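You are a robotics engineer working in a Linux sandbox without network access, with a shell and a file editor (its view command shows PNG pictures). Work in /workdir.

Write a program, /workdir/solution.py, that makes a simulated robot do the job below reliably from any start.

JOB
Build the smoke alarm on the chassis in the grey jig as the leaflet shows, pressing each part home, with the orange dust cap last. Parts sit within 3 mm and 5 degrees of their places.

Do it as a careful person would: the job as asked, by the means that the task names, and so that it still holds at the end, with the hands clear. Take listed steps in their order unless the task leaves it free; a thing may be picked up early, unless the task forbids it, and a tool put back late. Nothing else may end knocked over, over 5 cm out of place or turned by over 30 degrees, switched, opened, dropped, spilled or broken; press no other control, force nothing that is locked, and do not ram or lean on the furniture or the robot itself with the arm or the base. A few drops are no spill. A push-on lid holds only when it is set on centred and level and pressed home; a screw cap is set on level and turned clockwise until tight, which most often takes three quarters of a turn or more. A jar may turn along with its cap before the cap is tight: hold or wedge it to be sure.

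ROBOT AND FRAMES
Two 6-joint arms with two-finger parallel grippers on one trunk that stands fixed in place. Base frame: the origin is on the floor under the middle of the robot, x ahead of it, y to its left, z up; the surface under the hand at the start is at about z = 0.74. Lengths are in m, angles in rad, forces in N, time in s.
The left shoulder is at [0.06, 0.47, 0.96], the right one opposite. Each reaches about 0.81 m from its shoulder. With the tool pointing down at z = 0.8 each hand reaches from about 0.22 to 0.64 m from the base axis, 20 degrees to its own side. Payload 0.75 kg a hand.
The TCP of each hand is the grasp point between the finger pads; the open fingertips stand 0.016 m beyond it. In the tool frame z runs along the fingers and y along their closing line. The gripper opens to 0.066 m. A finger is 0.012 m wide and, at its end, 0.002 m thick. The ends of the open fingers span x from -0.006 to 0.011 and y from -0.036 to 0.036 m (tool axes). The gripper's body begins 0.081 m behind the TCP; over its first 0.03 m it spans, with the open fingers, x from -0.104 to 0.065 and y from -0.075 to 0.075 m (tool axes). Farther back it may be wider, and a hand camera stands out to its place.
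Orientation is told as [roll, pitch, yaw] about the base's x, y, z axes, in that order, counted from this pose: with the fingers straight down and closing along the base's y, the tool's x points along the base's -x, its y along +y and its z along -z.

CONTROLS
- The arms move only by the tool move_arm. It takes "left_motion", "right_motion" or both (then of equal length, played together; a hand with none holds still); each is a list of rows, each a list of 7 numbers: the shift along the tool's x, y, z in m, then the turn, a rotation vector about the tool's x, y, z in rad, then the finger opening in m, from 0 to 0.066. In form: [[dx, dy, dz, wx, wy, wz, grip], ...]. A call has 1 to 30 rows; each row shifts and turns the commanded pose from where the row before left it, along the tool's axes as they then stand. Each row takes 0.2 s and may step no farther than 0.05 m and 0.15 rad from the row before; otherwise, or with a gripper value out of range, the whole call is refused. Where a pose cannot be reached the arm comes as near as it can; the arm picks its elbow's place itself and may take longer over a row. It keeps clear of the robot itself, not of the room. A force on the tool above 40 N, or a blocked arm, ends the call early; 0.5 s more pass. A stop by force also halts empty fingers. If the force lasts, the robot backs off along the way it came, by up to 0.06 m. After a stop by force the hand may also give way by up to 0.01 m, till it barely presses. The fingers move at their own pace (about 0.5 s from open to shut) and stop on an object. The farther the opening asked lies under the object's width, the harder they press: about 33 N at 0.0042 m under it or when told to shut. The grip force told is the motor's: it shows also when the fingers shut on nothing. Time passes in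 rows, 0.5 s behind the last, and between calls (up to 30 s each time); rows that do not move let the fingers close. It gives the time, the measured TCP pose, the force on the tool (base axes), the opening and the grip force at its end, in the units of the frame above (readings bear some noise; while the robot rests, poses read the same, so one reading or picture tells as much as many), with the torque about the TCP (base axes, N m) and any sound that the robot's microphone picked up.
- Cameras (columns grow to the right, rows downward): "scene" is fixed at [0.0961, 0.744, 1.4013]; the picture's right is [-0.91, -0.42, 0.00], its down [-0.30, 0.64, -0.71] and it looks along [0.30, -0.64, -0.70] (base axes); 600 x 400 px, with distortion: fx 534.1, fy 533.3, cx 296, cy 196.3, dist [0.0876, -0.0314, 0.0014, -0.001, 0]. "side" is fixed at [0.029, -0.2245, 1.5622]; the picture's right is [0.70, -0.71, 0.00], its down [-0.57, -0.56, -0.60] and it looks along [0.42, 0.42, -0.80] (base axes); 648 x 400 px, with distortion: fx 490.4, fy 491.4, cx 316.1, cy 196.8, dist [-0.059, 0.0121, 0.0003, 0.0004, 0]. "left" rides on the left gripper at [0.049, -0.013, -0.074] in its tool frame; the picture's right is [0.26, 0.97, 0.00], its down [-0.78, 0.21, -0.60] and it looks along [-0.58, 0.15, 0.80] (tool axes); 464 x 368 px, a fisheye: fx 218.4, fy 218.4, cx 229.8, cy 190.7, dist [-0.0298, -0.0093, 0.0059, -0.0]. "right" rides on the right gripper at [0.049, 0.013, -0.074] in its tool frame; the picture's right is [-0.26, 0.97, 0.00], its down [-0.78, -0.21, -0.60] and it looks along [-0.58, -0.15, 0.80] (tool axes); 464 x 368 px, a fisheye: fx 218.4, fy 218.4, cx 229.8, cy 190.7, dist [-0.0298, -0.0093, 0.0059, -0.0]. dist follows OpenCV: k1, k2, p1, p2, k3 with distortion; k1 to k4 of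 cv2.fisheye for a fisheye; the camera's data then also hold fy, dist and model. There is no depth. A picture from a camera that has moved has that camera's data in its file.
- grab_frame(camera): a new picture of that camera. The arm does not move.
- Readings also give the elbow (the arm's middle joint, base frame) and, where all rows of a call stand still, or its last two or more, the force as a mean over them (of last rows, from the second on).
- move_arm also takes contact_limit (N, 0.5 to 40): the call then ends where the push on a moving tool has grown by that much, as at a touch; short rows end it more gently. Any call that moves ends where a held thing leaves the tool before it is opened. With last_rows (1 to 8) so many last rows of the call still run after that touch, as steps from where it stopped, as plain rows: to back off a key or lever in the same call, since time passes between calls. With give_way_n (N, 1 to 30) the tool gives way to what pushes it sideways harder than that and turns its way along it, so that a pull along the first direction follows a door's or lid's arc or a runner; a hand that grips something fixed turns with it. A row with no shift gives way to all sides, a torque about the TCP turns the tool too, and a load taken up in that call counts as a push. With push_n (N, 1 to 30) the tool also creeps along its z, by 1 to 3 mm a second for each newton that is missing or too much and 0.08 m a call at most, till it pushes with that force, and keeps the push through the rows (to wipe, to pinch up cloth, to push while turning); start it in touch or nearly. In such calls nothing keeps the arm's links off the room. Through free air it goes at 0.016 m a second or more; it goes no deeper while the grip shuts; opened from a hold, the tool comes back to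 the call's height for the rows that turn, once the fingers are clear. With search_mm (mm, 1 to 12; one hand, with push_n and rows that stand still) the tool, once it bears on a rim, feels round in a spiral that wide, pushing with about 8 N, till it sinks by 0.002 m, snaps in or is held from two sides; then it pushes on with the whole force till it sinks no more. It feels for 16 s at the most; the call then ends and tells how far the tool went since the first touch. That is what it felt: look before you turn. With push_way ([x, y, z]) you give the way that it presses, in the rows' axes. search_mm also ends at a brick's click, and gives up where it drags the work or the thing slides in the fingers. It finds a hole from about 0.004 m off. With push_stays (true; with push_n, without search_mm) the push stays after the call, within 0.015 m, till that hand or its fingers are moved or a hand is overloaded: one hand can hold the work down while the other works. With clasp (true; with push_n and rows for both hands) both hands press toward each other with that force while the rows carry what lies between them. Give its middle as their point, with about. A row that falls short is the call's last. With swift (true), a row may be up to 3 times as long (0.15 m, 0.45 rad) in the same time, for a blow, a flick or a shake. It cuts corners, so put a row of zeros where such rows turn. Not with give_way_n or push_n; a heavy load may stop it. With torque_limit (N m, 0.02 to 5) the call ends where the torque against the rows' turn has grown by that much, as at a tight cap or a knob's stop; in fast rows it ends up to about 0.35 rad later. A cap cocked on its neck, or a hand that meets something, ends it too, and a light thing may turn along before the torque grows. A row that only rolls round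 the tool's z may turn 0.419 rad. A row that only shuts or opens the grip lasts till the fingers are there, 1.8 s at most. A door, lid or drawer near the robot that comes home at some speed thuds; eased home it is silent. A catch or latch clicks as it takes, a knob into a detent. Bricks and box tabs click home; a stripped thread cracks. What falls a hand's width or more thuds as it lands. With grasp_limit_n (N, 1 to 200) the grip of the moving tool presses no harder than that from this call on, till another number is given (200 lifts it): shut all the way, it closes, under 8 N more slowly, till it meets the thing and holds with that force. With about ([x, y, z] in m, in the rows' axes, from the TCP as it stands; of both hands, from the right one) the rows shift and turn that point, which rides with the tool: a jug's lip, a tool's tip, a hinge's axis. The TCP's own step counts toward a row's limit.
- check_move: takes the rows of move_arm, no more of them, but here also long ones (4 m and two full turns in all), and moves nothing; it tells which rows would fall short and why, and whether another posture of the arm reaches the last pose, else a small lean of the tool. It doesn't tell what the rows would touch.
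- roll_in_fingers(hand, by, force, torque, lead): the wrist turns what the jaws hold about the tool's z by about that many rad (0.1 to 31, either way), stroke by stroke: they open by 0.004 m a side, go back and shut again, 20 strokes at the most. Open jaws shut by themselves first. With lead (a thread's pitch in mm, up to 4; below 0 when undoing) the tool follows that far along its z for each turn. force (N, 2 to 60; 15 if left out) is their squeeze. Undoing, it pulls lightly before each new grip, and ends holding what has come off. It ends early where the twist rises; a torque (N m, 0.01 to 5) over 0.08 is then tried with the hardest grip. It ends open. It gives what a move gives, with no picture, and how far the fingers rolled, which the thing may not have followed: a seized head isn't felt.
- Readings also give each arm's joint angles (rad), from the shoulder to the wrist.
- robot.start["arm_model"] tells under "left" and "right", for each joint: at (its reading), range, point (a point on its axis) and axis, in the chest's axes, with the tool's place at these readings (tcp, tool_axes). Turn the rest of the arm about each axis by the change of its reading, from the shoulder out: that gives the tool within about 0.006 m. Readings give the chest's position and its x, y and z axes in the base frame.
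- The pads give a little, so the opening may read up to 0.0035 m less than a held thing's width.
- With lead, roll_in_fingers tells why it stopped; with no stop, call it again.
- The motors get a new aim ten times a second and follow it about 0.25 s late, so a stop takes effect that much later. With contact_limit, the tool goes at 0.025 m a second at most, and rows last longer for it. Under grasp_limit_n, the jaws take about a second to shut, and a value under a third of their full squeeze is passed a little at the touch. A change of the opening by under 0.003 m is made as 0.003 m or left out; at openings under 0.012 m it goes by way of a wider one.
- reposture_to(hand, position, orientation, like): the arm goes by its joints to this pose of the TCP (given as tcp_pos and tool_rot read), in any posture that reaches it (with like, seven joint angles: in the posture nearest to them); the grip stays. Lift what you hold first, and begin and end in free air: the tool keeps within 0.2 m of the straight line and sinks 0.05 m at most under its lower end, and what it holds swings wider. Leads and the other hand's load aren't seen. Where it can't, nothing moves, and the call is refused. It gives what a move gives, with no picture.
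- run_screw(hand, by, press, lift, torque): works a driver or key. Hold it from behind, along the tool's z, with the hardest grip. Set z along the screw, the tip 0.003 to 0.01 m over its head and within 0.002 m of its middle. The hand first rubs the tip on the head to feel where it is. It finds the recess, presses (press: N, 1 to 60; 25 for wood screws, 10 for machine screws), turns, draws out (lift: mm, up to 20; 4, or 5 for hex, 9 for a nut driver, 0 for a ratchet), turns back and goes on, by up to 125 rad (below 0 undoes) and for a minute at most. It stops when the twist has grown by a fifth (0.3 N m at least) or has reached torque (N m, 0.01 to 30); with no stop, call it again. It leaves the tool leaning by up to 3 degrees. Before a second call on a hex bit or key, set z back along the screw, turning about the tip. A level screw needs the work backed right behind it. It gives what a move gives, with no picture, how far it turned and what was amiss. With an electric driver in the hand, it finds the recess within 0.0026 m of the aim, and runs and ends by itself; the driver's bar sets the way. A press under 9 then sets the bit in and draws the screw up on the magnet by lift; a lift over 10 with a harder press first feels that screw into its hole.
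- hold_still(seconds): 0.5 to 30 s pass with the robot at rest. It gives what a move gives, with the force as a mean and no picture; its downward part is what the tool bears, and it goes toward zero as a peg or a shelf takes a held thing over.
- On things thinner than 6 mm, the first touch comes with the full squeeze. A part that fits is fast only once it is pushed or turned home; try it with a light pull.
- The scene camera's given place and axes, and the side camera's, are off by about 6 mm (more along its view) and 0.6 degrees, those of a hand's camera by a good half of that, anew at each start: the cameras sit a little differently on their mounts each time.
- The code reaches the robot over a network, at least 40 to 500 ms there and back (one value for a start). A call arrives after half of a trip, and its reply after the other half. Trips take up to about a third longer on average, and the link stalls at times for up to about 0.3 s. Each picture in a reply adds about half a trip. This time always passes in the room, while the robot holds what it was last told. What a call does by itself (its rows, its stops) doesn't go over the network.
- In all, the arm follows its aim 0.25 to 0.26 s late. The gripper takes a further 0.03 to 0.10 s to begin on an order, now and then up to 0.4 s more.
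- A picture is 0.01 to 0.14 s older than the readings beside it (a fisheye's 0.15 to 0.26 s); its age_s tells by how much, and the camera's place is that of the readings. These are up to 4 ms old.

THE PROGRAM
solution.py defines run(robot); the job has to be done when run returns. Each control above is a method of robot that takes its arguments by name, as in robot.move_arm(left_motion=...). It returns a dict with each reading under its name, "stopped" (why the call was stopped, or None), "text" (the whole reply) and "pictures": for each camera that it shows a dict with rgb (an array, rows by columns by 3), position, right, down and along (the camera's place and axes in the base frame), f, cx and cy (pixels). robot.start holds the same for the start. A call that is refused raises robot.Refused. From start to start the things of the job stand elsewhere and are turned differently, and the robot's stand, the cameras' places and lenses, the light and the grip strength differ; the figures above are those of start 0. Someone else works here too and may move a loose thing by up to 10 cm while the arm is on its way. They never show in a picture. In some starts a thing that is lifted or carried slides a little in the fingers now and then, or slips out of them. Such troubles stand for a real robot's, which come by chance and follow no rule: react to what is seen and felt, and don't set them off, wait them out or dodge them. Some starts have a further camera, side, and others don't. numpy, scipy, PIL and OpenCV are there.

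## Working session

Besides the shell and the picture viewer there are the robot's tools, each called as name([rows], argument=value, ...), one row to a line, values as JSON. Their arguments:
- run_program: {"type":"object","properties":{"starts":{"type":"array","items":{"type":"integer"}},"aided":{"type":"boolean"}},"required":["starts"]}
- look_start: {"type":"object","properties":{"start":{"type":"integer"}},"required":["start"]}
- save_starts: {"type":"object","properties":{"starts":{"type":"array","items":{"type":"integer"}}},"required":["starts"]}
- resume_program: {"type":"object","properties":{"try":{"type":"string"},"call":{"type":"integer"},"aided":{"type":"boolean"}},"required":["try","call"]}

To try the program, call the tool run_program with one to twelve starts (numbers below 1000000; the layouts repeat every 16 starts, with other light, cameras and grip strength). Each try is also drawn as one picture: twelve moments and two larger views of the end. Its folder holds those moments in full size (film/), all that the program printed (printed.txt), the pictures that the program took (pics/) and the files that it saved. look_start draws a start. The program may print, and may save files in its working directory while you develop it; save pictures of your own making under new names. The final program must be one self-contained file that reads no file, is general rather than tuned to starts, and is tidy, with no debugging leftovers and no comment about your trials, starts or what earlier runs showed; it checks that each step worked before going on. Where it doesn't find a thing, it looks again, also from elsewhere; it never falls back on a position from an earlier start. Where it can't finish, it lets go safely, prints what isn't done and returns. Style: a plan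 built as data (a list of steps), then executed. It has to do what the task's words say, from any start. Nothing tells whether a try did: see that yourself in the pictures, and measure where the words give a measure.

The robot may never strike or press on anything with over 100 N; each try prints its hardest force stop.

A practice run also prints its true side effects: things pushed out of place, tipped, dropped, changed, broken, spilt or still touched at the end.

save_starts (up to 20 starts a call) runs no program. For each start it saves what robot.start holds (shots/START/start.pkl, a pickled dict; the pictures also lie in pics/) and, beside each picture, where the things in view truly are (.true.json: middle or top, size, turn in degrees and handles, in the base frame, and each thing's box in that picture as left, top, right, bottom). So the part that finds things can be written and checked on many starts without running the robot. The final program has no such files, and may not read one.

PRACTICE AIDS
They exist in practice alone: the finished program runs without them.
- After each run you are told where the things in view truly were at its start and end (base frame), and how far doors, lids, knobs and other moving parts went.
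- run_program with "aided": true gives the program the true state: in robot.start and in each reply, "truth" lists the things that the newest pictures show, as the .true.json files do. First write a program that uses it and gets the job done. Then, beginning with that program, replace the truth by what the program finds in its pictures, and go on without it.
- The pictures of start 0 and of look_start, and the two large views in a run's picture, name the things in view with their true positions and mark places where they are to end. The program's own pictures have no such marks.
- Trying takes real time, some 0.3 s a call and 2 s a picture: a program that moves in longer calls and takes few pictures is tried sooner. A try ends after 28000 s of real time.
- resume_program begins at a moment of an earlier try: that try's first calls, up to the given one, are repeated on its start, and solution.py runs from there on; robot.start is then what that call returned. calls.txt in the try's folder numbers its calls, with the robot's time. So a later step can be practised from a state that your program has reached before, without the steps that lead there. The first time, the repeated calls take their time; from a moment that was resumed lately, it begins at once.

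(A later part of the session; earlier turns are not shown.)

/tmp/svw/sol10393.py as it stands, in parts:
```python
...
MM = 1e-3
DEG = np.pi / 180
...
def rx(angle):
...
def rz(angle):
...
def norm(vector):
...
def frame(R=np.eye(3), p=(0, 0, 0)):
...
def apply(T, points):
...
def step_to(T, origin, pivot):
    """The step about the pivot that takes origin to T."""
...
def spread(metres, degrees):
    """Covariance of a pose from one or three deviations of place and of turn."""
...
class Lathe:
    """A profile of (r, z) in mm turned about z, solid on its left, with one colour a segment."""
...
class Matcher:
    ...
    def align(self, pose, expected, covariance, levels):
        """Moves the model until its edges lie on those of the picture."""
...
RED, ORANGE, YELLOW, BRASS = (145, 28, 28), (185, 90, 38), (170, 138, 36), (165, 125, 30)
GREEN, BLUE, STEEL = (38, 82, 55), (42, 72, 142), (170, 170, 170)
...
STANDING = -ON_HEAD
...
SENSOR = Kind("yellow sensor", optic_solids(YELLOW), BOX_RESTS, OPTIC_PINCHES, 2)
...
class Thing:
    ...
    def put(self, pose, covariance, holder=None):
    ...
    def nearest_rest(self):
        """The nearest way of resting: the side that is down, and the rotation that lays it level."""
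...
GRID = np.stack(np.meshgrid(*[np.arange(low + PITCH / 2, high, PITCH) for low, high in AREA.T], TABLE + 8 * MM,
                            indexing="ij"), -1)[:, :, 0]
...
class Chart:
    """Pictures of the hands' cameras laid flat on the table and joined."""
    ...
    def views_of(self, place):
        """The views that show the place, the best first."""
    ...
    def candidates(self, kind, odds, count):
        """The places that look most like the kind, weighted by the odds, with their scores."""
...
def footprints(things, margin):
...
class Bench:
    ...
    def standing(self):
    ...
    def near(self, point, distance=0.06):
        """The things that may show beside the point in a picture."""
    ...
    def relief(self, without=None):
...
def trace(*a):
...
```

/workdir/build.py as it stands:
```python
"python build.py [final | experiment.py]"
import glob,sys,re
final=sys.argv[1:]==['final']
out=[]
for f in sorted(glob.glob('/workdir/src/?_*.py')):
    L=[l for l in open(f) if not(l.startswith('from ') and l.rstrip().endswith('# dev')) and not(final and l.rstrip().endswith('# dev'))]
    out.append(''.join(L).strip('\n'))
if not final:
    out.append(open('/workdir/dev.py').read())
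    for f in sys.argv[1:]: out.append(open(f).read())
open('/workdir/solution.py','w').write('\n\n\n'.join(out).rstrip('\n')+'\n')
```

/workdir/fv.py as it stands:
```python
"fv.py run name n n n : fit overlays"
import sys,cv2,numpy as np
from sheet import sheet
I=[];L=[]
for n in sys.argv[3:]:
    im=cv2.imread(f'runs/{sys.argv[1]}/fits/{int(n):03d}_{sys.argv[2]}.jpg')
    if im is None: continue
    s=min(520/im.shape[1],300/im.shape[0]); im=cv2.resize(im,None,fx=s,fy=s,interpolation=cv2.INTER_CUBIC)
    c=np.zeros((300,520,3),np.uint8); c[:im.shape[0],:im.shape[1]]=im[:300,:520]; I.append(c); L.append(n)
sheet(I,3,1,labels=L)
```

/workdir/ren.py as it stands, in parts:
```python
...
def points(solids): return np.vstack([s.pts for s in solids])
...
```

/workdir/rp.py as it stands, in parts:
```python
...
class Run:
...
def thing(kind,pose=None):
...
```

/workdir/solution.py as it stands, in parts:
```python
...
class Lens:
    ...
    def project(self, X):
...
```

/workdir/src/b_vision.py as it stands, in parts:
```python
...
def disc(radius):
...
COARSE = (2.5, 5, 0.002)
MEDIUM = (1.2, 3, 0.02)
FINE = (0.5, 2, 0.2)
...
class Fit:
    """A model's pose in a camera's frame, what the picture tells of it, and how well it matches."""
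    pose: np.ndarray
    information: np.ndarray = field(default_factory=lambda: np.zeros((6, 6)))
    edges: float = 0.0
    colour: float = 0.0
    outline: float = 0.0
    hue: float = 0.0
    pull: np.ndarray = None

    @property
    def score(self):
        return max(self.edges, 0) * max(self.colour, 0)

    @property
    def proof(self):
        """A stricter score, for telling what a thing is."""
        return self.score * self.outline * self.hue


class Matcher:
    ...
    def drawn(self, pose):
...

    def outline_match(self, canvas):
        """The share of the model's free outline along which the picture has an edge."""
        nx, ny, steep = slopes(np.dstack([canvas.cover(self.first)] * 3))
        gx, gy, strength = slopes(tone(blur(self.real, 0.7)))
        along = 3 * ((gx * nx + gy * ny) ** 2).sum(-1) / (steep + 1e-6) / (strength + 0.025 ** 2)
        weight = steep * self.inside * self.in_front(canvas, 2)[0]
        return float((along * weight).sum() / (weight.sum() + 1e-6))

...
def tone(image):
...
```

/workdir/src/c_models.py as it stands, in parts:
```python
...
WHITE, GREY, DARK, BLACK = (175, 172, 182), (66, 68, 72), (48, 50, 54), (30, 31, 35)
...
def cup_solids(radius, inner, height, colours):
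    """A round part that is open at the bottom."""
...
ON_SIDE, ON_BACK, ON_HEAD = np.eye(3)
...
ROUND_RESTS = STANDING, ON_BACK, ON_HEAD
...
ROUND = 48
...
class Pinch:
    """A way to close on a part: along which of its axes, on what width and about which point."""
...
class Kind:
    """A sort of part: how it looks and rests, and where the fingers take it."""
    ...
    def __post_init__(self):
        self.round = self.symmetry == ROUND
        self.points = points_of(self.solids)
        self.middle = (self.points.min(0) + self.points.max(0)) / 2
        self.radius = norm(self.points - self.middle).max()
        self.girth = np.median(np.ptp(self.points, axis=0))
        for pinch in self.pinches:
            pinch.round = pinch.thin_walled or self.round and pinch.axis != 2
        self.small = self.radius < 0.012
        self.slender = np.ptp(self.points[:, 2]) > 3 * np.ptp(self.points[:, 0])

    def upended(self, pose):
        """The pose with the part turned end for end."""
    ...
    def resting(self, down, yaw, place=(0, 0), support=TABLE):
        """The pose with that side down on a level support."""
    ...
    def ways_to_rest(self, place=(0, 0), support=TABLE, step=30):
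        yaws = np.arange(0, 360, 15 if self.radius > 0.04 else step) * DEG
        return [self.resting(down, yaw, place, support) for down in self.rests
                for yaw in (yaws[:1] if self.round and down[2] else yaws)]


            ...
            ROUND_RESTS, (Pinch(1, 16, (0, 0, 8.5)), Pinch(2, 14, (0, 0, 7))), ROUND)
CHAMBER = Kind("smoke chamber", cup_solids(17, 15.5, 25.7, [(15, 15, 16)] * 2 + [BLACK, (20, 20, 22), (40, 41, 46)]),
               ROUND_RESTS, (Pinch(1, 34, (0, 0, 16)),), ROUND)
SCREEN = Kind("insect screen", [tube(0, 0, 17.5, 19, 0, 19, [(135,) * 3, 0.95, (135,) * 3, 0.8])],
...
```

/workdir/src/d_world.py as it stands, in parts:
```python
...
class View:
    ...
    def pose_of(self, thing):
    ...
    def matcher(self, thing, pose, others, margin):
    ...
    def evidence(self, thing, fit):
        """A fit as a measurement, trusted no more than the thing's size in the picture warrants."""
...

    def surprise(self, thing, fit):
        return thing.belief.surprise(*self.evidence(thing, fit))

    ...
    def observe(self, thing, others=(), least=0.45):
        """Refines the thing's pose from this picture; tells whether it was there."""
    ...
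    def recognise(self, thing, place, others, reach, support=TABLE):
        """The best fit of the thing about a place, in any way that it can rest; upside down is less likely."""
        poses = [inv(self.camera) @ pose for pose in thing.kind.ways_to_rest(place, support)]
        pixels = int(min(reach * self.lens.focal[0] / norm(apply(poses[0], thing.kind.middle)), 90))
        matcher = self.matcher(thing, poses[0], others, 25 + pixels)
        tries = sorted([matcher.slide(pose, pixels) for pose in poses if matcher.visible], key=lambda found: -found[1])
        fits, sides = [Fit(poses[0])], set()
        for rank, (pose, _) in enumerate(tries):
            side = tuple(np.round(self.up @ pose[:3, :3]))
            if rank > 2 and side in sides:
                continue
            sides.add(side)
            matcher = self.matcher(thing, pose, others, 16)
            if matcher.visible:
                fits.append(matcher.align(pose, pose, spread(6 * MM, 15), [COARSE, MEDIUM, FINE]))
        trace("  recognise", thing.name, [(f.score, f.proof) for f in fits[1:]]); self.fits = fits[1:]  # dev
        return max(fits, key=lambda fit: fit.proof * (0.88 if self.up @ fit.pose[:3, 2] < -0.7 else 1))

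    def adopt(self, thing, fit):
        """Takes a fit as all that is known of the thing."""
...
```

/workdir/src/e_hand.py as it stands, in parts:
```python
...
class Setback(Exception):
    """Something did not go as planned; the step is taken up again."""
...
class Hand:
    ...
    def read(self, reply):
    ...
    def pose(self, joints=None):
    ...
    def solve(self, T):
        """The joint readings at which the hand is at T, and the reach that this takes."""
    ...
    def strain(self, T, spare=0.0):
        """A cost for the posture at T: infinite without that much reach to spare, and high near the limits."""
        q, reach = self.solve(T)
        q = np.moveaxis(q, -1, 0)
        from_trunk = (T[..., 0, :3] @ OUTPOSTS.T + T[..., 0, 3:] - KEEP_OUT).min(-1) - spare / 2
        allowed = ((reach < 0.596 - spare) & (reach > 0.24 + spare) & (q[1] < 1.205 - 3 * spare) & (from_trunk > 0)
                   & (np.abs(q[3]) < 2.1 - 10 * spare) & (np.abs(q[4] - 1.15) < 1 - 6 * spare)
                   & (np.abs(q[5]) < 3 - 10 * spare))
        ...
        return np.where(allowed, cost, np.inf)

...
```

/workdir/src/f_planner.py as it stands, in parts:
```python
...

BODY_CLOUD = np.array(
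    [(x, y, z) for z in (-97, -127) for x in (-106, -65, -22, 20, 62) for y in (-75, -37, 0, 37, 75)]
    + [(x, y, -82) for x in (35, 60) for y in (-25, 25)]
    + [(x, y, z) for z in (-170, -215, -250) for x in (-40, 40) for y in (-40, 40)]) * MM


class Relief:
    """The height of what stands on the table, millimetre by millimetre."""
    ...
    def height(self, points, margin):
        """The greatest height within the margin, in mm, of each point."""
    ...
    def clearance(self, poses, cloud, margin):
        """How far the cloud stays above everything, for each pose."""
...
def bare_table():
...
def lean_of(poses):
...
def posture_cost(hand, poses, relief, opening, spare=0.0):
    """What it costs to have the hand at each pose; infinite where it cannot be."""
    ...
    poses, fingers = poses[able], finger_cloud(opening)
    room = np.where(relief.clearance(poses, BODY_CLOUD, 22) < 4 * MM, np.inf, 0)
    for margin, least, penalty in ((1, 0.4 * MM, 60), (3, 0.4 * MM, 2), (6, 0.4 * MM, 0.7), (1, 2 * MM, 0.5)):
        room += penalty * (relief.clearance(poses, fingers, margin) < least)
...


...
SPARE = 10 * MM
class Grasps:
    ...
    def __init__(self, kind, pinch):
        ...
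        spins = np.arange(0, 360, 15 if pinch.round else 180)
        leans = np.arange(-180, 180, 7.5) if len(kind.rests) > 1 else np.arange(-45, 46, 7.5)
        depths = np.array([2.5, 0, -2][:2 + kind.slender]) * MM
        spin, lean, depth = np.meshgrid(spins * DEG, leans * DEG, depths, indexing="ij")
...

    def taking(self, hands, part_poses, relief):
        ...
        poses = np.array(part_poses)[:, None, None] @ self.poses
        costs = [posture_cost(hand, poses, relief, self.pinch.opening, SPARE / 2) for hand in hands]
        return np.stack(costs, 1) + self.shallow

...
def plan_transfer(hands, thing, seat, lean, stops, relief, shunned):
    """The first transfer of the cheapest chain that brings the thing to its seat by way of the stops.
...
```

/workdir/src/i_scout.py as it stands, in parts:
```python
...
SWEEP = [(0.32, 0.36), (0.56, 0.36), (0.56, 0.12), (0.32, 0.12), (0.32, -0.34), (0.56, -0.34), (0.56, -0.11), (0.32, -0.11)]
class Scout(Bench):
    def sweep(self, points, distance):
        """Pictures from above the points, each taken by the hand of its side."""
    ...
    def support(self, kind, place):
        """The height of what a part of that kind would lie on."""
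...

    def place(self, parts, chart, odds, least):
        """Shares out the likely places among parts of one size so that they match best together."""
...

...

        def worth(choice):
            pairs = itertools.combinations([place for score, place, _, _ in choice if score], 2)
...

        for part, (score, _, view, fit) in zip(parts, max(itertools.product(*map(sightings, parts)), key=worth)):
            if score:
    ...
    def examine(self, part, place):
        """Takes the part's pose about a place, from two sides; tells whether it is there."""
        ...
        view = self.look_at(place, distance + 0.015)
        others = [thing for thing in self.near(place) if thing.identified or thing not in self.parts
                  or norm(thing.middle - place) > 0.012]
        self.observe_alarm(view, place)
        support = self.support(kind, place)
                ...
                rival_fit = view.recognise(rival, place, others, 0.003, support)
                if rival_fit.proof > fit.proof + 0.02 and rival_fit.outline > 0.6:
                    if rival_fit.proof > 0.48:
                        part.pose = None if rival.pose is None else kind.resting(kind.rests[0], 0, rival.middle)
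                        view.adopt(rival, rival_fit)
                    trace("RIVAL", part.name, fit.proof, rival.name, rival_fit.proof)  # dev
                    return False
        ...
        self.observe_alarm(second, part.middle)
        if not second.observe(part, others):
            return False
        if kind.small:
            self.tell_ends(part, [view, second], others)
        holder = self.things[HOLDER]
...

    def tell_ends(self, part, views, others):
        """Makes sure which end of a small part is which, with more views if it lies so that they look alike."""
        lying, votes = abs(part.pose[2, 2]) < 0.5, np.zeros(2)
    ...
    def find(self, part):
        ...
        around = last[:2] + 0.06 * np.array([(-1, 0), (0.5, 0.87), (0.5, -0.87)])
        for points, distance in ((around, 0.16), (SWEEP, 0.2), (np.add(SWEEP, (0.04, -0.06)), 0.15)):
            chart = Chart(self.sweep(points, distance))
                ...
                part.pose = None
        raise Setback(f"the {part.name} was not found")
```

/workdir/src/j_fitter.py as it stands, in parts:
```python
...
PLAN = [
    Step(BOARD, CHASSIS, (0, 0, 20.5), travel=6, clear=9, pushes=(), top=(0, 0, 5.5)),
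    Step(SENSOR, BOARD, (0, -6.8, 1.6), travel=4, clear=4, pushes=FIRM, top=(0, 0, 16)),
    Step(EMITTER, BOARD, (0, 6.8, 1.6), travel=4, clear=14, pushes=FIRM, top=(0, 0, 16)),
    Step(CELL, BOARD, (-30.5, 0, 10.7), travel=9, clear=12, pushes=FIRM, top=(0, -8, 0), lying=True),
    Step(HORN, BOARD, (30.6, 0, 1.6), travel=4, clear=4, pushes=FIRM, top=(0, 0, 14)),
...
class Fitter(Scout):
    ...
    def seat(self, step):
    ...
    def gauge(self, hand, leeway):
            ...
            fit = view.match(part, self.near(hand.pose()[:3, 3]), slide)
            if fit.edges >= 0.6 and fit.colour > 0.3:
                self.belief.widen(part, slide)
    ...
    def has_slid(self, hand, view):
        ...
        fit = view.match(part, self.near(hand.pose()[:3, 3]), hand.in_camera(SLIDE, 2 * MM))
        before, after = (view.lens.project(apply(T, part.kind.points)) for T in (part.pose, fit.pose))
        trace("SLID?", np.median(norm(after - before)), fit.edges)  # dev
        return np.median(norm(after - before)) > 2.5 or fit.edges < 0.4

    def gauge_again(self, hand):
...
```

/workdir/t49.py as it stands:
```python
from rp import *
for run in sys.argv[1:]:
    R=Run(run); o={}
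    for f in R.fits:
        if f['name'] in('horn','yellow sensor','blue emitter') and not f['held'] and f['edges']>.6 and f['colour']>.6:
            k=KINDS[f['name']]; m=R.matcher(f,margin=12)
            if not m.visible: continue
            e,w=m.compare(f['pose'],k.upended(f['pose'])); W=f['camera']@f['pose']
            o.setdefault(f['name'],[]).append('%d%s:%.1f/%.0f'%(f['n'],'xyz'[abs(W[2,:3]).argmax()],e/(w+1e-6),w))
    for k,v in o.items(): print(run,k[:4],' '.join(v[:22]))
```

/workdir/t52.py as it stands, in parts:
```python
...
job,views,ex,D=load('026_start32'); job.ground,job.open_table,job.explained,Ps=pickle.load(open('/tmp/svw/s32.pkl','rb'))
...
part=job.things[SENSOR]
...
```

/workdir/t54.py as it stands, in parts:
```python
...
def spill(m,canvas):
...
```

```bash
cd /workdir && python - <<'E'
def sub(p,*pairs):
    s=open(p).read()
    for a,b in pairs:
        assert s.count(a)==1,(p,a,s.count(a))
        s=s.replace(a,b)
    open(p,'w').write(s)
sub('src/f_planner.py',
('''BODY_CLOUD = np.array(
    [(x, y, z) for z in (-97, -127) for x in (-106, -65, -22, 20, 62) for y in (-75, -37, 0, 37, 75)]
    + [(x, y, -82) for x in (35, 60) for y in (-25, 25)]
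    + [(x, y, z) for z in (-170, -215, -250) for x in (-40, 40) for y in (-40, 40)]) * MM
''','''def body_cloud(spacing):
    """Points on the gripper's body, its camera and the wrist, at most that many mm apart across the hand."""
    def span(low, high):
        return np.linspace(low, high, int((high - low) / spacing) + 2)

    faces = ([(-106, 62, 75, z) for z in (-97, -127)] + [(35, 60, 25, -82)]
             + [(-40, 40, 40, z) for z in (-170, -215, -250)])
    return np.array([(x, y, z) for x0, x1, half, z in faces for x in span(x0, x1) for y in span(-half, half)]) * MM


BODY_CLOUD, DENSE_BODY_CLOUD = body_cloud(51), body_cloud(14)
'''),
('''    room = np.where(relief.clearance(poses, BODY_CLOUD, 22) < 4 * MM, np.inf, 0)
''','''    room = np.where(relief.clearance(poses, BODY_CLOUD, 25) < 4 * MM, np.inf, 0)
    tight = np.isinf(room) & (relief.clearance(poses, BODY_CLOUD, 6) > MM)
    room[tight] = np.where(relief.clearance(poses[tight], DENSE_BODY_CLOUD, 6) < MM, np.inf, 15)
'''),
('''        leans = np.arange(-180, 180, 7.5) if len(kind.rests) > 1 else np.arange(-45, 46, 7.5)
''','''        stride = 3.75 if kind.small else 7.5
        leans = np.arange(-180, 180, stride) if len(kind.rests) > 1 else np.arange(-45, 46, stride)
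'''),
("self.pinch.opening, SPARE / 2)","self.pinch.opening, SPARE / 4)"))
sub('src/e_hand.py',("(q[1] < 1.205 - 3 * spare)","(q[1] < 1.21 - 3 * spare)"))
E
cat >> t52.py <<'E'
import time; t0=time.time()
step=PLAN[1]; down=part.nearest_rest()[0]
for dx,dy,dyaw in [(0,0,0),(2,-2,0),(4,-4,3),(4,-4,-3),(-2,2,4),(7,-7,0)]:
    R=rz((-122+dyaw)*DEG)@rx(np.pi/2); part.put(frame(R,np.array([.617+dx*MM,.016+dy*MM,.744])-R@SENSOR.middle),spread(.001,1))
    stops=job.stops(part,[part.nearest_rest()[0],part.kind.rests[0],STANDING])
    T=plan_transfer(job.hands,part,job.seat(step),step.lean,stops,job.relief(part),[])
    if T is None: print(dx,dy,'none'); continue
    P=part.pose@T.grasp; print(dx,dy,T.hand.side,T.pinch.axis,lean_of(P)/DEG,T.hand.solve(P)[0].round(3),posture_cost(T.hand,P[None],job.relief(part),T.pinch.opening),T.stop is not None,time.time()-t0)
E
python t52.py | cut -c1-170
```

```text
-12 0 38 q [-0.68  1.22  0.67 -0.07  0.6   0.14] 0.589 strain inf body [4, 7, 18] [ 60.  25. -82.] fing 0.1
-12 0 41 q [-0.68  1.18  0.77 -0.11  0.49  0.18] 0.581 strain 4.6 body [-1, 2, 2] [ 60.  25. -82.] fing -0.1
-12 0 45 q [-0.68  1.14  0.88 -0.19  0.35  0.26] 0.570 strain 1.7 body [-8, -5, -5] [ 60.  25. -82.] fing -0.3
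-12 0 49 q [-0.67  1.12  0.97 -0.35  0.22  0.42] 0.561 strain 1.7 body [-15, -12, -12] [ 60.  25. -82.] fing -0.6
-12 180 38 q [-0.68  1.19  0.74 -0.09  0.55 -2.99] 0.583 strain inf body [-15, -12, -12] [-106.   25.  -97.] fing 0.1
-12 180 41 q [-0.68  1.16  0.83 -0.13  0.44 -2.95] 0.575 strain 3.1 body [-22, -19, -19] [-106.   25.  -97.] fing -0.1
-12 180 45 q [-0.67  1.13  0.92 -0.22  0.31 -2.85] 0.566 strain 1.7 body [-32, -29, -29] [-106.   25.  -97.] fing -0.3
-12 180 49 q [-0.67  1.12  1.   -0.43  0.19 -2.64] 0.557 strain 2.2 body [-42, -39, -39] [-106.   25.  -97.] fing -0.6
0 0 38 q [-0.73  1.22  0.66  0.2   0.61 -0.29] 0.589 strain inf body [4, 7, 18] [ 60.  25. -82.] fing 0.1
0 0 41 q [-0.73  1.18  0.77  0.25  0.5  -0.34] 0.581 strain 5.1 body [-1, -1, 2] [ 60.  25. -82.] fing -0.1
0 0 45 q [-0.73  1.15  0.87  0.36  0.36 -0.44] 0.571 strain 1.9 body [-8, -8, -5] [ 60.  25. -82.] fing -0.3
0 0 49 q [-0.73  1.13  0.96  0.56  0.24 -0.65] 0.562 strain 1.6 body [-15, -15, -12] [ 60.  25. -82.] fing -0.6
0 180 38 q [-0.73  1.19  0.73  0.22  0.56  2.83] 0.584 strain 7.1 body [-21, -21, -14] [-106.  -75.  -97.] fing 0.1
0 180 41 q [-0.73  1.16  0.82  0.28  0.45  2.78] 0.576 strain 3.4 body [-28, -28, -22] [-106.  -75.  -97.] fing -0.1
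0 180 45 q [-0.73  1.14  0.92  0.4   0.32  2.65] 0.567 strain 1.7 body [-38, -38, -32] [-106.  -75.  -97.] fing -0.3
0 180 49 q [-0.74  1.12  0.99  0.66  0.21  2.39] 0.558 strain 2.0 body [-48, -48, -42] [-106.  -75.  -97.] fing -0.6
12 0 38 q [-0.77  1.28  0.54  0.41  0.74 -0.64] 0.597 strain inf body [7, 15, 18] [ 60.  25. -82.] fing 0.1
12 0 41 q [-0.78  1.23  0.66  0.5   0.63 -0.73] 0.590 strain inf body [2, 10, 12] [ 60.  25. -82.] fing -0.1
12 0 45 q [-0.79  1.19  0.78  0.66  0.52 -0.9 ] 0.580 strain 6.4 body [-5, 2, 4] [ 60.  25. -82.] fing -0.3
12 0 49 q [-0.79  1.17  0.87  0.87  0.43 -1.11] 0.572 strain 3.6 body [-12, -6, -4] [ 60.  25. -82.] fing -0.6
12 180 38 q [-0.78  1.25  0.62  0.44  0.69  2.46] 0.592 strain inf body [-15, -12, -12] [-106.  -75.  -97.] fing 0.1
12 180 41 q [-0.78  1.21  0.72  0.54  0.59  2.36] 0.585 strain inf body [-22, -19, -19] [-106.  -75.  -97.] fing -0.1
12 180 45 q [-0.79  1.18  0.82  0.71  0.49  2.19] 0.576 strain 4.8 body [-32, -29, -29] [-106.  -75.  -97.] fing -0.3
12 180 49 q [-0.8   1.16  0.9   0.95  0.41  1.95] 0.568 strain 3.1 body [-42, -39, -39] [-106.  -75.  -97.] fing -0.6
0 0 left 0 41.25 [-0.733  1.179  0.769  0.258  0.494 -0.349] [22.88673651] True 2.858821153640747
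2 -2 left 0 45.00000000000001 [-0.736  1.161  0.841  0.347  0.381 -0.438] [21.60399128] False 5.030730962753296
4 -4 left 0 45.00000000000001 [-0.75   1.183  0.794  0.434  0.425 -0.561] [23.8123928] False 7.137955904006958
4 -4 left 0 45.00000000000001 [-0.722  1.17   0.822  0.222  0.376 -0.274] [22.45289555] False 9.217825889587402
-2 2 left 0 37.5 [-0.698  1.201  0.692  0.022  0.598 -0.009] [10.54345106] True 11.261757135391235
7 -7 left 0 45.00000000000001 [-0.737  1.198  0.764  0.321  0.42  -0.41 ] [25.71255042] False 13.298519372940063
```

```bash
cd /workdir && cat > sub.py <<'E'
def sub(p,*pairs):
    s=open(p).read()
    for a,b in pairs:
        assert s.count(a)==1,(p,a,s.count(a))
        s=s.replace(a,b)
    open(p,'w').write(s)
def between(p,a,b,new):
    s=open(p).read(); i=s.index(a); j=s.index(b,i)
    open(p,'w').write(s[:i]+new+s[j:])
E
python - <<'E'
from sub import *
sub('src/c_models.py',
('''CHAMBER = Kind("smoke chamber", cup_solids(17, 15.5, 25.7, [(15, 15, 16)] * 2 + [BLACK, (20, 20, 22), (40, 41, 46)]),
               ROUND_RESTS, (Pinch(1, 34, (0, 0, 16)),), ROUND)''',
'''CHAMBER = Kind("smoke chamber", cup_solids(17, 15.5, 25.7, [(v, v, 1.1 * v) for v in (38, 8, 52, 20, 41)]),
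               ROUND_RESTS, (Pinch(1, 34, (0, 0, 16)),), ROUND)'''),
('''        self.slender = np.ptp(self.points[:, 2]) > 3 * np.ptp(self.points[:, 0])
''','''        self.slender = np.ptp(self.points[:, 2]) > 3 * np.ptp(self.points[:, 0])
        self.ends_alike = not self.slender and any(down is ON_HEAD for down in self.rests)
'''),
('''        yaws = np.arange(0, 360, 15 if self.radius > 0.04 else step) * DEG
        return [self.resting(down, yaw, place, support) for down in self.rests
''','''        """The poses in which it may rest, but for those that only its ends tell apart."""
        yaws = np.arange(0, 360, 15 if self.radius > 0.04 else step) * DEG
        return [self.resting(down, yaw, place, support) for down in self.rests[:-1 if self.ends_alike else None]
'''))
sub('src/i_scout.py',("        if kind.small:\n            self.tell_ends","        if kind.ends_alike:\n            self.tell_ends"),
("which end of a small part is which","which end of a part is which"))
E
sed "s/('horn','yellow sensor','blue emitter')/('smoke chamber','dust cap')/; s/'xyz'\[abs(W\[2,:3\]).argmax()\]/'^v'[int(W[2,2]<0)]/; s/%.1f\/%.0f/%.1f\/%.0f/; s/v\[:22\]/v[:14]/" t49.py > t55.py; python t55.py 026_start33 026_start35 026_start36 026_start37 026_start39 026_start41| cut -c1-250;  grep "TRUTH smoke" runs/026_start33/trace.txt | cut -c1-120 | head
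```

```text
026_start33 smok 196v:-0.7/44 197v:-0.7/56 198v:-0.7/58 199v:-0.7/43 203^:-0.1/16 204^:0.0/0 205^:-0.2/22 206^:-0.3/26 207v:-0.2/37 211^:0.7/64 212^:-0.5/62 213^:-0.5/70 214^:-0.5/89 215^:-0.2/96
026_start35 smok 231^:1.0/103 232^:1.0/148 233^:0.9/154 234^:0.9/155
026_start35 dust 400^:0.9/36 401^:1.0/48 402^:1.0/56 403^:1.0/60
026_start36 smok 270^:0.9/158 271^:1.0/104 272^:1.0/117 273^:0.9/106 277^:0.8/116 278^:0.7/134 279^:0.6/108 280^:0.7/115 281^:0.6/96
026_start36 dust 439^:1.0/38 440^:0.7/40 441^:0.7/44 442^:0.8/42 465^:1.0/262 466^:1.0/294
026_start37 smok 200^:0.9/168 201^:1.0/115 202^:1.0/90 203^:0.8/95
026_start37 dust 354^:0.8/42 355^:0.9/46 356^:1.0/59 357^:0.9/67 379^:1.0/299 380^:1.0/303 383^:1.0/291 384^:1.0/296 387^:1.0/297 388^:1.0/321 389^:0.9/389 390^:1.0/488 391^:1.0/557 407^:1.0/279
026_start39 smok 199^:1.0/143 200^:0.9/164 201^:0.9/211 202^:0.9/174
026_start41 smok 217^:0.6/91 218^:0.9/90 219^:0.9/92 220^:0.9/97
026_start41 dust 470^:0.9/34 471^:1.1/40 472^:1.0/54 473^:0.9/72 496^:1.0/250 497^:1.0/206
196|976|140 TRUTH smoke chamber [472 -13 19] -103 0 est-truth [-1.5 -0 2.2] z axis [-0.03 -0.12 -0.99]
204|1046|145 TRUTH smoke chamber [309 98 17] 0 90 est-truth [0.2 -0.5 0] z axis [-0.01 1 0]
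212|1120|149 TRUTH smoke chamber [276 129 13] -69 180 est-truth [-0 0.8 -0.1] z axis [-0 0 1]
231|1196|157 TRUTH smoke chamber [373 64 13] -19 180 est-truth [0.4 1.8 -0.1] z axis [-0 -0 1]
```

```bash
cd /workdir && python - <<'E'
from sub import *
sub('src/b_vision.py',
('''    def outline_match(self, canvas):''','''    def spill(self, pose):
        """The share of a ring round the model into which its colour runs on, as that of a line or of a larger thing."""
        canvas, tones = self.drawn(pose), tone(self.real)
        cover = canvas.cover(self.first)
        mine = (cover > 0.5) & self.valid
        size = np.sqrt(mine.sum())
        ring = ((cv2.dilate(cover, disc(5 + 0.17 * size)) > 0.5) & self.valid
                & (cv2.dilate(canvas.cover(), disc(2 + 0.05 * size)) < 0.03))
        if not (mine.any() and ring.any()):
            return 0.0
        own, ground = np.median(tones[mine], 0), np.median(tones[ring], 0)
        return (norm(tones[ring] - own) < 0.3 * norm(own - ground)).mean()

    def outline_match(self, canvas):'''),
('''    hue: float = 0.0
''','''    hue: float = 0.0
    spill: float = 0.0
'''),
("return self.score * self.outline * self.hue","return self.score * self.outline * self.hue * max(np.exp(-(self.spill / 0.06) ** 2), 0.3)"))
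sub('src/d_world.py',
('''[COARSE, MEDIUM, FINE]))
''','''[COARSE, MEDIUM, FINE]))
                fits[-1].spill = matcher.spill(fits[-1].pose) if thing.kind.slender else 0.0
'''))
between('src/i_scout.py','    def place(self','        def worth','''    def beside(self, place):
        """The things near a place, but for a part that is only supposed to lie there."""
        return [thing for thing in self.near(place)
                if thing.identified or thing not in self.parts or norm(thing.middle - place) > 0.012]

    def sightings(self, part, chart, odds, count, least):
        """The likely places of a part on the chart, each with a score, the view that shows it and the fit."""
        for score, place in chart.candidates(part.kind, odds, count):
            for view in chart.views_of(place)[:2]:
                fit = view.recognise(part, place, self.beside(place), 0.012, self.support(part.kind, place))
                if score * fit.proof > least:
                    yield score * fit.proof, place, view, fit

    def place(self, parts, chart, odds, least):
        """Shares out the likely places among parts of one size so that they match best together."""
        odds = odds * ~footprints([thing for thing in self.standing() if thing not in self.fixtures], 0.004)
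        choices = [[(0, None, None, None), *self.sightings(part, chart, odds, 6 if part.kind.slender else 3, least)]
                   for part in parts]

''')
sub('src/i_scout.py',
("itertools.product(*map(sightings, parts))","itertools.product(*choices)"),
('''        others = [thing for thing in self.near(place) if thing.identified or thing not in self.parts
                  or norm(thing.middle - place) > 0.012]
''','''        others = self.beside(place)
'''),
('''                if rival_fit.proof > fit.proof + 0.02 and rival_fit.outline > 0.6:
                    if rival_fit.proof > 0.48:
                        part.pose = None if rival.pose is None else kind.resting(kind.rests[0], 0, rival.middle)
                        view.adopt(rival, rival_fit)
''','''                if rival_fit.proof > max(fit.proof + 0.02, 0.48 if kind.small else 0.62) and rival_fit.outline > 0.6:
                    part.pose = None if rival.pose is None else kind.resting(kind.rests[0], 0, rival.middle)
                    view.adopt(rival, rival_fit)
'''),
('''        if not second.observe(part, others):
            return False
''','''        if not second.observe(part, others) or self.floats(part):
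            return False
'''),
('''    def tell_ends(''','''    def floats(self, part):
        under = Relief(bare_table(), [thing for thing in self.standing() if thing is not part]).height(part.middle, 12)
        return apply(part.pose, part.kind.points)[:, 2].min() > under + 0.018

    def tell_ends('''))
between('src/i_scout.py','        for points, distance in ((around','        raise Setback(f"the {part.name} was not found")','''        for points, distance, reach in (around, 0.16, 0.11), (SWEEP, 0.2, 1), (np.add(SWEEP, (0.04, -0.06)), 0.15, 1):
            chart = Chart(self.sweep(points, distance))
            others = [thing for thing in self.standing() if thing not in self.fixtures]
            odds = self.odds() * (1 - 0.4 * footprints(others, 0.004))
            odds *= np.exp(-(np.maximum(norm(GRID - last) - reach, 0) / 0.05) ** 2)
            ranked = sorted(self.sightings(part, chart, odds, 6, 0.08), key=lambda sighting: -sighting[0])
            trace("search", part.name, [(s[0], s[1] / MM) for s in ranked])  # dev
            for place in list(dict.fromkeys(tuple(place) for _, place, _, _ in ranked))[:3]:
                if self.examine(part, np.array(place)):
                    return
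                part.pose = None
''')
E
grep -n "^def disc" -A4 src/*.py; ./tq.sh 026_start36 189 212 'plan|gripped|in hand|held|TRUTH|SETBACK|put down' 150; cat t20.sh; python fv.py 026_start36 cell 194 195 196 197 198 205 206 207 208
```

```text
src/b_vision.py:222:def disc(radius):
src/b_vision.py-223-    return cv2.getStructuringElement(cv2.MORPH_ELLIPSE, (2 * int(radius) + 1,) * 2)
src/b_vision.py-224-
src/b_vision.py-225-
src/b_vision.py-226-def points_of(solids):
189 TRUTH blue emitter [526 -60 30] 89 0 est-truth [0.7 0.2 0] z axis [0.01 0.01 1]
191 TRUTH cell [543 -232 14] -13 0 est-truth [-1.2 0.9 0] z axis [0.22 0.97 -0]
191 plan cell right cost 4.12 1.28 via False
194 gripped 15.2 hand in part [-0.28 0.33 0] [0.27 -0.06 0.33] lean 22.44
195   fit 195 cell held px 2.47 e 0.74 c 0.67 d [0.2 0.7 2.9] [-0.7 0.2 0.2]
196   fit 196 cell held px 3.44 e 0.79 c 0.8 d [0.3 0.6 2.3] [2.6 -0.6 -0.7]
196 in hand [1.09 -0.25 -0.42] [0.93 0 0.36] 15.2
197   fit 197 cell held px 4.65 e 0.3 c 0.36 d [0.1 -0.5 1.5] [0 -0.1 0.1]
198   fit 198 cell held px 6.22 e 0.51 c 0.54 d [0.2 -0.5 2.1] [-0 -0.2 -0.7]
198   fit 198 cell held px 10.83 e 0.51 c 0.38 d [0.2 -0.5 2.1] [-0 -0.1 -0.7]
198 SETBACK the cell has turned in the fingers 
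199   fit 199 cell held px 4.65 e 0.74 c 0.78 d [-0.4 0.1 2.7] [-0.8 0.8 -0.3]
201 TRUTH cell [354 -86 8] 135 7 est-truth [0.2 1.4 0] z axis [-0.71 -0.7 0]
201 plan cell right cost 3.94 1.08 via False
204 gripped 15.2 hand in part [0.23 0.97 0.11] [0.23 -0.07 0.97] lean 22.43
205   fit 205 cell held px 2.48 e 0.71 c 0.74 d [-0.1 0.3 1.8] [-1.5 1.5 0.6]
206   fit 206 cell held px 3.46 e 0.78 c 0.84 d [-0.2 0.2 3.2] [-0.4 0.3 -0.8]
206 in hand [0.08 -0.05 -1.56] [0.94 0 0.35] 15.2
207   fit 207 cell held px 4.69 e 0.24 c 0.31 d [0.3 -0.3 0.8] [-0 -0.9 -0.3]
208   fit 208 cell held px 6.26 e 0.55 c 0.54 d [0.3 -0.2 1.5] [-0 0.3 -1]
208   fit 208 cell held px 10.89 e 0.55 c 0.44 d [0.4 -0.3 1.6] [-0 -0.6 -0.9]
208 SETBACK the cell has turned in the fingers 
209   fit 209 cell held px 4.69 e 0.76 c 0.81 d [-0.4 -0.1 2.1] [-0.7 0.7 -0.6]
211 TRUTH cell [354 -87 8] 135 14 est-truth [0.3 1.9 0] z axis [-0.72 -0.7 0]
211 plan cell right cost 5.43 2.4 via False
python t20.py 0 $1 > o1.txt & python t20.py 1 $1 > o2.txt; wait; cat o1.txt o2.txt
```

View /workdir/v/a.png

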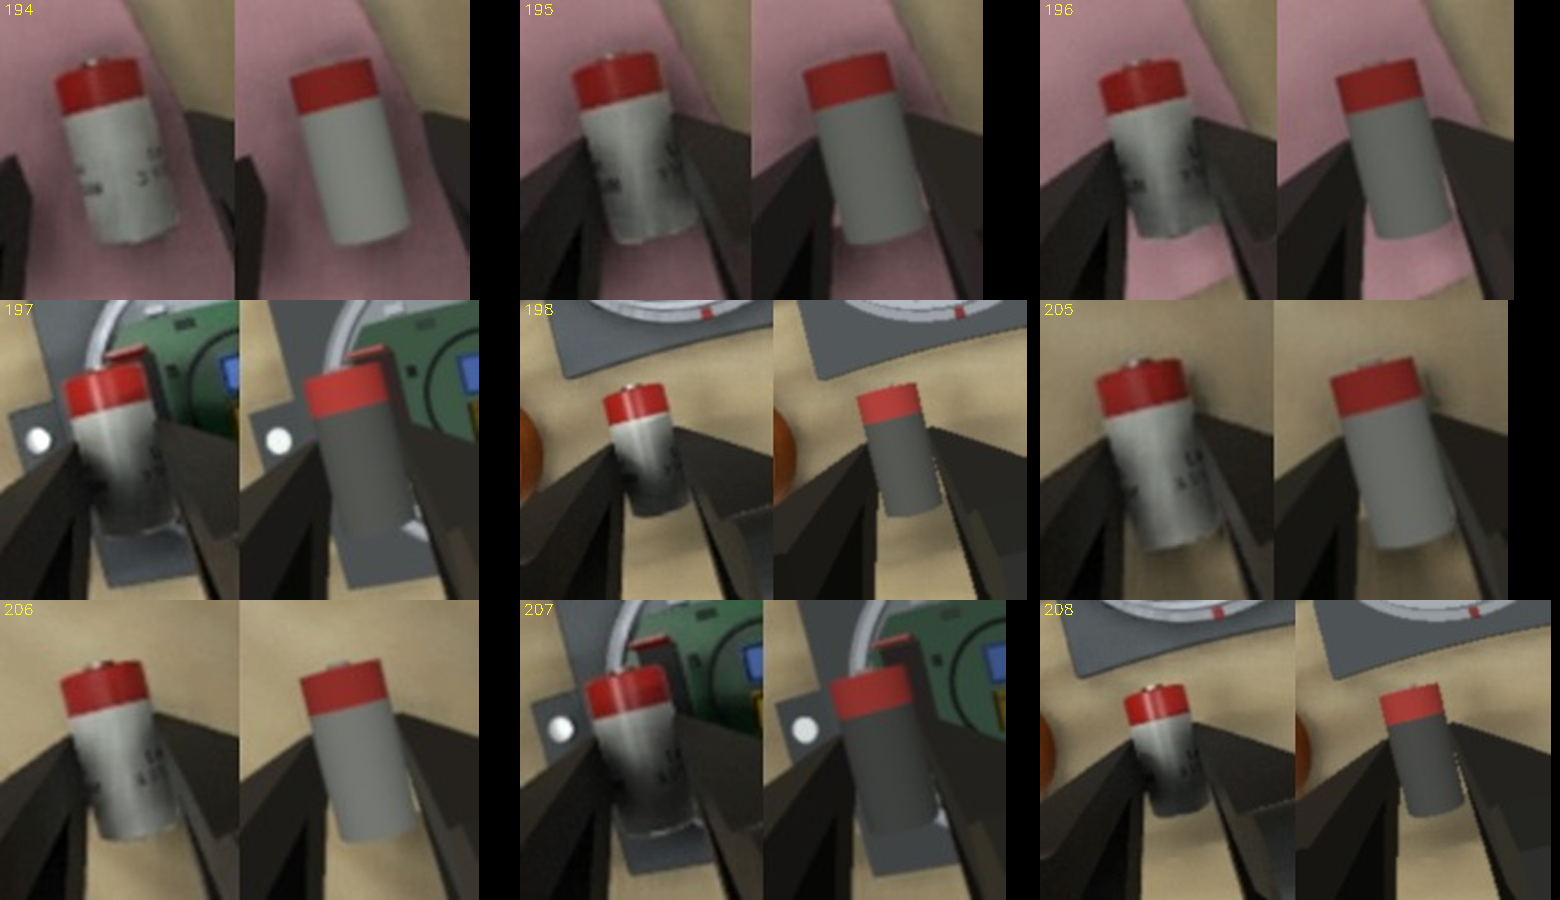

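```bash
cd /workdir && cat > t56.py <<'E'
from rp import *
def cell(n):
    z=np.linspace(-16.6,8.3,n+1)
    return [Lathe([(0,-16.6)]+[(8,a) for a in z]+[(8,15.9),(2.3,15.9),(2.3,17),(0,17)],[(190,190,192)]*(n+1)+[RED]*2+[STEEL]*2)]
rows=[]
for name in sys.argv[1:]:
    R=Run(name)
    for f in R.fits:
        if f['name']=='cell' and f['edges']>0:
            o=[]
            for n in (1,2,4):
                m=R.matcher(f,solids=cell(n))
                if not m.visible: break
                fit=m.align(f['pose'],f['expected'],4*f['doubt']+spread(.5*MM,.5),[MEDIUM,FINE])
                o+=[fit.edges,fit.colour,norm(step_to(fit.pose,f['pose'],f['pose'][:3,3])[:3])/MM]
            else: rows.append([f['held']]+o)
rows=np.array(rows)
for h in (0,1):
    r=rows[rows[:,0]==h][:,1:]; print(h,len(r)); print(np.percentile(r,[0,10,50,90],axis=0))
E
python t56.py 026_start33 026_start35 026_start36 026_start37 026_start39 026_start40 026_start41; time bash t20.sh 026 2>&1 | cut -c1-200
```

```text
0 53
[[ 0.6   0.54  0.01  0.55  0.56  0.01  0.58  0.56  0.01]
 [ 0.74  0.79  0.01  0.67  0.79  0.02  0.73  0.79  0.03]
 [ 0.86  0.93  0.05  0.84  0.93  0.14  0.85  0.93  0.17]
 [ 0.91  0.97  0.3   0.91  0.97  0.65  0.91  0.97  0.65]]
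1 46
[[ 0.24  0.19  0.01  0.38  0.19  0.05  0.36  0.19  0.06]
 [ 0.5   0.45  0.02  0.44  0.45  0.07  0.48  0.45  0.08]
 [ 0.7   0.72  0.07  0.67  0.71  0.28  0.71  0.72  0.35]
 [ 0.85  0.81  0.17  0.85  0.81  2.18  0.86  0.81  1.18]]
start32 edge 259 hold 2/0 rest NONE boar 15 sens 6 emit 6 cell 5 horn 5 cham 4 scre 2 pipe 3 plun 4 cove 4 cap 3 33s
start34 edge 205 hold 1/-0 rest 4/-180 boar 1 sens 3 emit 5 cell 1 horn 2 cham 1 scre 2 pipe 3 plun 2 cove 1 cap 3 35s
start36 edge 257 hold 1/0 rest 5/-180 boar 9 sens 1 emit 4 cell 1 horn 2 cham 4 scre 3 pipe 2 plun 4 cove 4 cap 3 35s
start38 edge 217 hold 2/0 rest 2/-180 boar 4 sens 1 emit 1 cell 3 horn 3 cham 3 scre 4 pipe 4 plun 2 cove 2 cap 2 33s
start40 edge 257 hold 2/0 rest 3/-180 boar 1 sens 3 emit 1 cell 3 horn 4 cham 4 scre 1 pipe 2 plun 4 cove 2 cap 1 37s
start33 edge 205 hold 3/0 rest 2/-180 boar 9 sens 2 emit 0 cell 1 horn 3 cham 1 scre 1 pipe 1 plun 2 cove 3 cap 1 33s
start35 edge 259 hold 3/1 rest 1/-179 boar 2 sens 1 emit 5 cell 6 horn 1 cham 3 scre 4 pipe 1 plun 2 cove 2 cap 3 32s
start37 edge 209 hold 1/0 rest NONE boar 15 sens 1 emit 1 cell 1 horn 3 cham 2 scre 2 pipe 1 plun 1 cove 1 cap 0 32s
start39 edge 217 hold 4/1 rest NONE boar 15 sens 4 emit 1 cell 2 horn 2 cham 2 scre 2 pipe 3 plun 1 cove 2 cap 3 31s
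start41 edge 253 hold 2/0 rest 3/179 boar 2 sens 2 emit 1 cell 3 horn 1 cham 2 scre 3 pipe 3 plun 2 cove 2 cap 2 35s
real	2m55.043s
user	5m34.168s
sys	0m1.857s
```

```bash
cd /workdir && python - <<'E'
from sub import *
sub('src/d_world.py',
('''    def surprise(self, thing, fit):''','''    def shift(self, thing, fit):
        """By how many pixels a fit lies from where the thing was expected."""
        before, after = (self.lens.project(apply(T, thing.kind.points)) for T in (self.pose_of(thing), fit.pose))
        return np.median(norm(after - before))

    def surprise(self, thing, fit):'''))
sub('src/j_fitter.py',
("            if fit.edges >= 0.6 and fit.colour > 0.3:","            if fit.edges >= (0.45 if view.shift(part, fit) < 2 else 0.6) and fit.colour > 0.3:"),
('''        before, after = (view.lens.project(apply(T, part.kind.points)) for T in (part.pose, fit.pose))
        trace("SLID?", np.median(norm(after - before)), fit.edges)  # dev
        return np.median(norm(after - before)) > 2.5 or fit.edges < 0.4
''','''        trace("SLID?", view.shift(part, fit), fit.edges)  # dev
        return view.shift(part, fit) > 2.5 or fit.edges < 0.4
'''))
E
grep -n "\.surprise(" src/*.py | cut -c1-120; python build.py x0.py && python -m pyflakes solution.py 2>&1 | head; (python t35.py 0,1,2,3,4,5,6,7 > o1.txt & python t35.py 8,9,10,11,12,13,14,15 > o2.txt; wait; cat o1.txt o2.txt) | cut -c1-230
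```

```text
src/d_world.py:101:        pull = min(pulls, key=lambda pull: self.belief.surprise(J, information, pull))
src/d_world.py:102:        trace("rest", self.name, [self.belief.surprise(J, information, p) for p in pulls], (bottom - 
src/d_world.py:103:        if self.belief.surprise(J, information, pull) < limit:
src/d_world.py:190:        return thing.belief.surprise(*self.evidence(thing, fit))
python3.13: No module named pyflakes
0 boar l1/15>15|sens l0/38!10 l0/49 l0/0>0|emit l2/34 l0/49 l0/4>4|cell l1/0>0|horn l1/8>8|cham l1/0>0|scre l1/30>30|pipe l1/23>23|plun l1/0>0|cove l1/0>0|cap l1/0>0 12s
1 boar l1/0>0|sens r0/19 l0/34 l1/0>0|emit r1/38t12 l0/0>0|cell r1/27 l1/0>0|horn l1/4>4|cham l1/15>15|scre l1/30>30|pipe l1/23>23|plun l1/0>0|cove l1/0>0|cap l1/0>0 11s
2 boar r1/23>23|sens l0/30t-12 r0/34 r1/15>15|emit r0/49 r0/23>23|cell r1/21>21|horn r1/19>19|cham r1/15>15|scre r1/15>15|pipe r1/8>8|plun r1/15>15|cove l1/15>15|cap l1/15>15 9s
3 boar l1/15>15|sens l0/23 l0/49 l1/0>0|emit l0/11 l0/49 l0/4>4|cell l1/21t12>15|horn l1/23>23|cham l1/23>23|scre l1/8>8|pipe l1/15>15|plun r1/30 l1/0>0|cove l1/0>0|cap l1/0>0 11s
4 boar r1/23>23|sens r0/0 r0/49 r0/15>15|emit r0/34 r0/19>19|cell r1/23>23|horn l1/19 r1/8>8|cham l1/15 r1/15>15|scre r1/15>15|pipe r1/8>8|plun l1/30>30|cove l1/38>38|cap r1/23>23 9s
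5 boar l1/0>0|sens l2/0 l0/49 l1/0>0|emit l0/26t12 l0/41 l0/0>0|cell l1/0>0|horn l1/4>4|cham l1/15>15|scre r1/38>38|pipe l1/23>23|plun l1/15>15|cove l1/0>0|cap l1/0>0 11s
6 boar l1/15>15|sens r0/8 l0/34 l1/0>0|emit l0/30 l0/49 l0/0>0|cell l1/17>7|horn l1/4>4|cham r1/8 l1/0>0|scre r1/38>38|pipe l1/15>15|plun r1/38>38|cove l1/0>0|cap l1/0>0 10s
7 boar l1/15>15|sens r0/23 l0/34 l1/0>0|emit l2/0 l0/41 l0/0>0|cell l1/15>0|horn l1/11>11|cham l1/23>23|scre l1/0>0|pipe l1/15>15|plun l1/38>38|cove l1/0>0|cap l1/0>0 10s
8 boar r1/23>23|sens r0/0 r0/49 r0/15>15|emit r0/0 r0/49 r0/19>19|cell r1/23>23|horn r1/0 r1/49 r1/8>8|cham r1/15>15|scre r1/23>23|pipe r1/8>8|plun r1/15>15|cove l1/15 l1/38>38|cap r1/23>23 19s
9 boar r1/23>23|sens r0/34t12 r1/19>19|emit r0/0 r0/49 r0/19>19|cell r1/27 r1/23>23|horn r1/8>8|cham r1/15>15|scre r1/15>15|pipe r1/8>8|plun r1/23>23|cove l1/8 r1/15>15|cap l1/38>38 14s
10 boar l1/15>15|sens r0/34t-12 l0/23>23|emit r0/41 l0/23>23|cell r1/23 l1/15>15|horn l1/26>26|cham l1/15>15|scre l1/15>15|pipe r1/23>23|plun r1/30>30|cove l1/15>15|cap l1/15>15 8s
11 boar l1/0>0|sens l0/34 l1/0>0|emit l0/49t-12 l0/4>4|cell l1/0>0|horn l1/11>11|cham l1/30>30|scre r1/38>38|pipe l1/23>23|plun l1/0>0|cove l1/0>0|cap l1/0>0 6s
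12 boar l1/0>0|sens l0/34t12 l1/0>0|emit r2/0 l0/49 l0/4>4|cell l1/0>0|horn l1/11>11|cham l1/0>0|scre r1/15 l1/0>0|pipe l1/15>15|plun l1/0>0|cove l1/0>0|cap l1/0>0 9s
13 boar l1/15>15|sens l0/49 l1/0>0|emit l0/34t12 l0/4>4|cell l1/0>0|horn r1/15 l1/8>8|cham r1/30 l1/0>0|scre l1/8>8|pipe l1/15>15|plun l1/0>0|cove l1/0>0|cap l1/0>0 8s
14 boar l1/15>15|sens l0/0 l0/49 l0/23>23|emit l0/34 l0/23>23|cell l1/27t-12>23|horn r1/23>23|cham r1/15 l1/15>15|scre l1/15>15|pipe r1/23>23|plun r1/30>30|cove l1/15>15|cap l1/15>15 8s
15 boar l1/0>0|sens r0/15 r0/49 l1/0>0|emit r0/15 r0/41 l0/0>0|cell l1/15>0|horn l1/8>8|cham l1/23>23|scre l1/0>0|pipe r1/23>23|plun l1/0>0|cove l1/0>0|cap l1/0>0 11s
```

```bash
cd /workdir && python - <<'E'
from sub import *
sub('src/d_world.py',('''    def surprise(self, thing, fit):
        return thing.belief.surprise(*self.evidence(thing, fit))

''',''))
E
python build.py x0.py && python -c "import solution"
```

```text
(no output)
```

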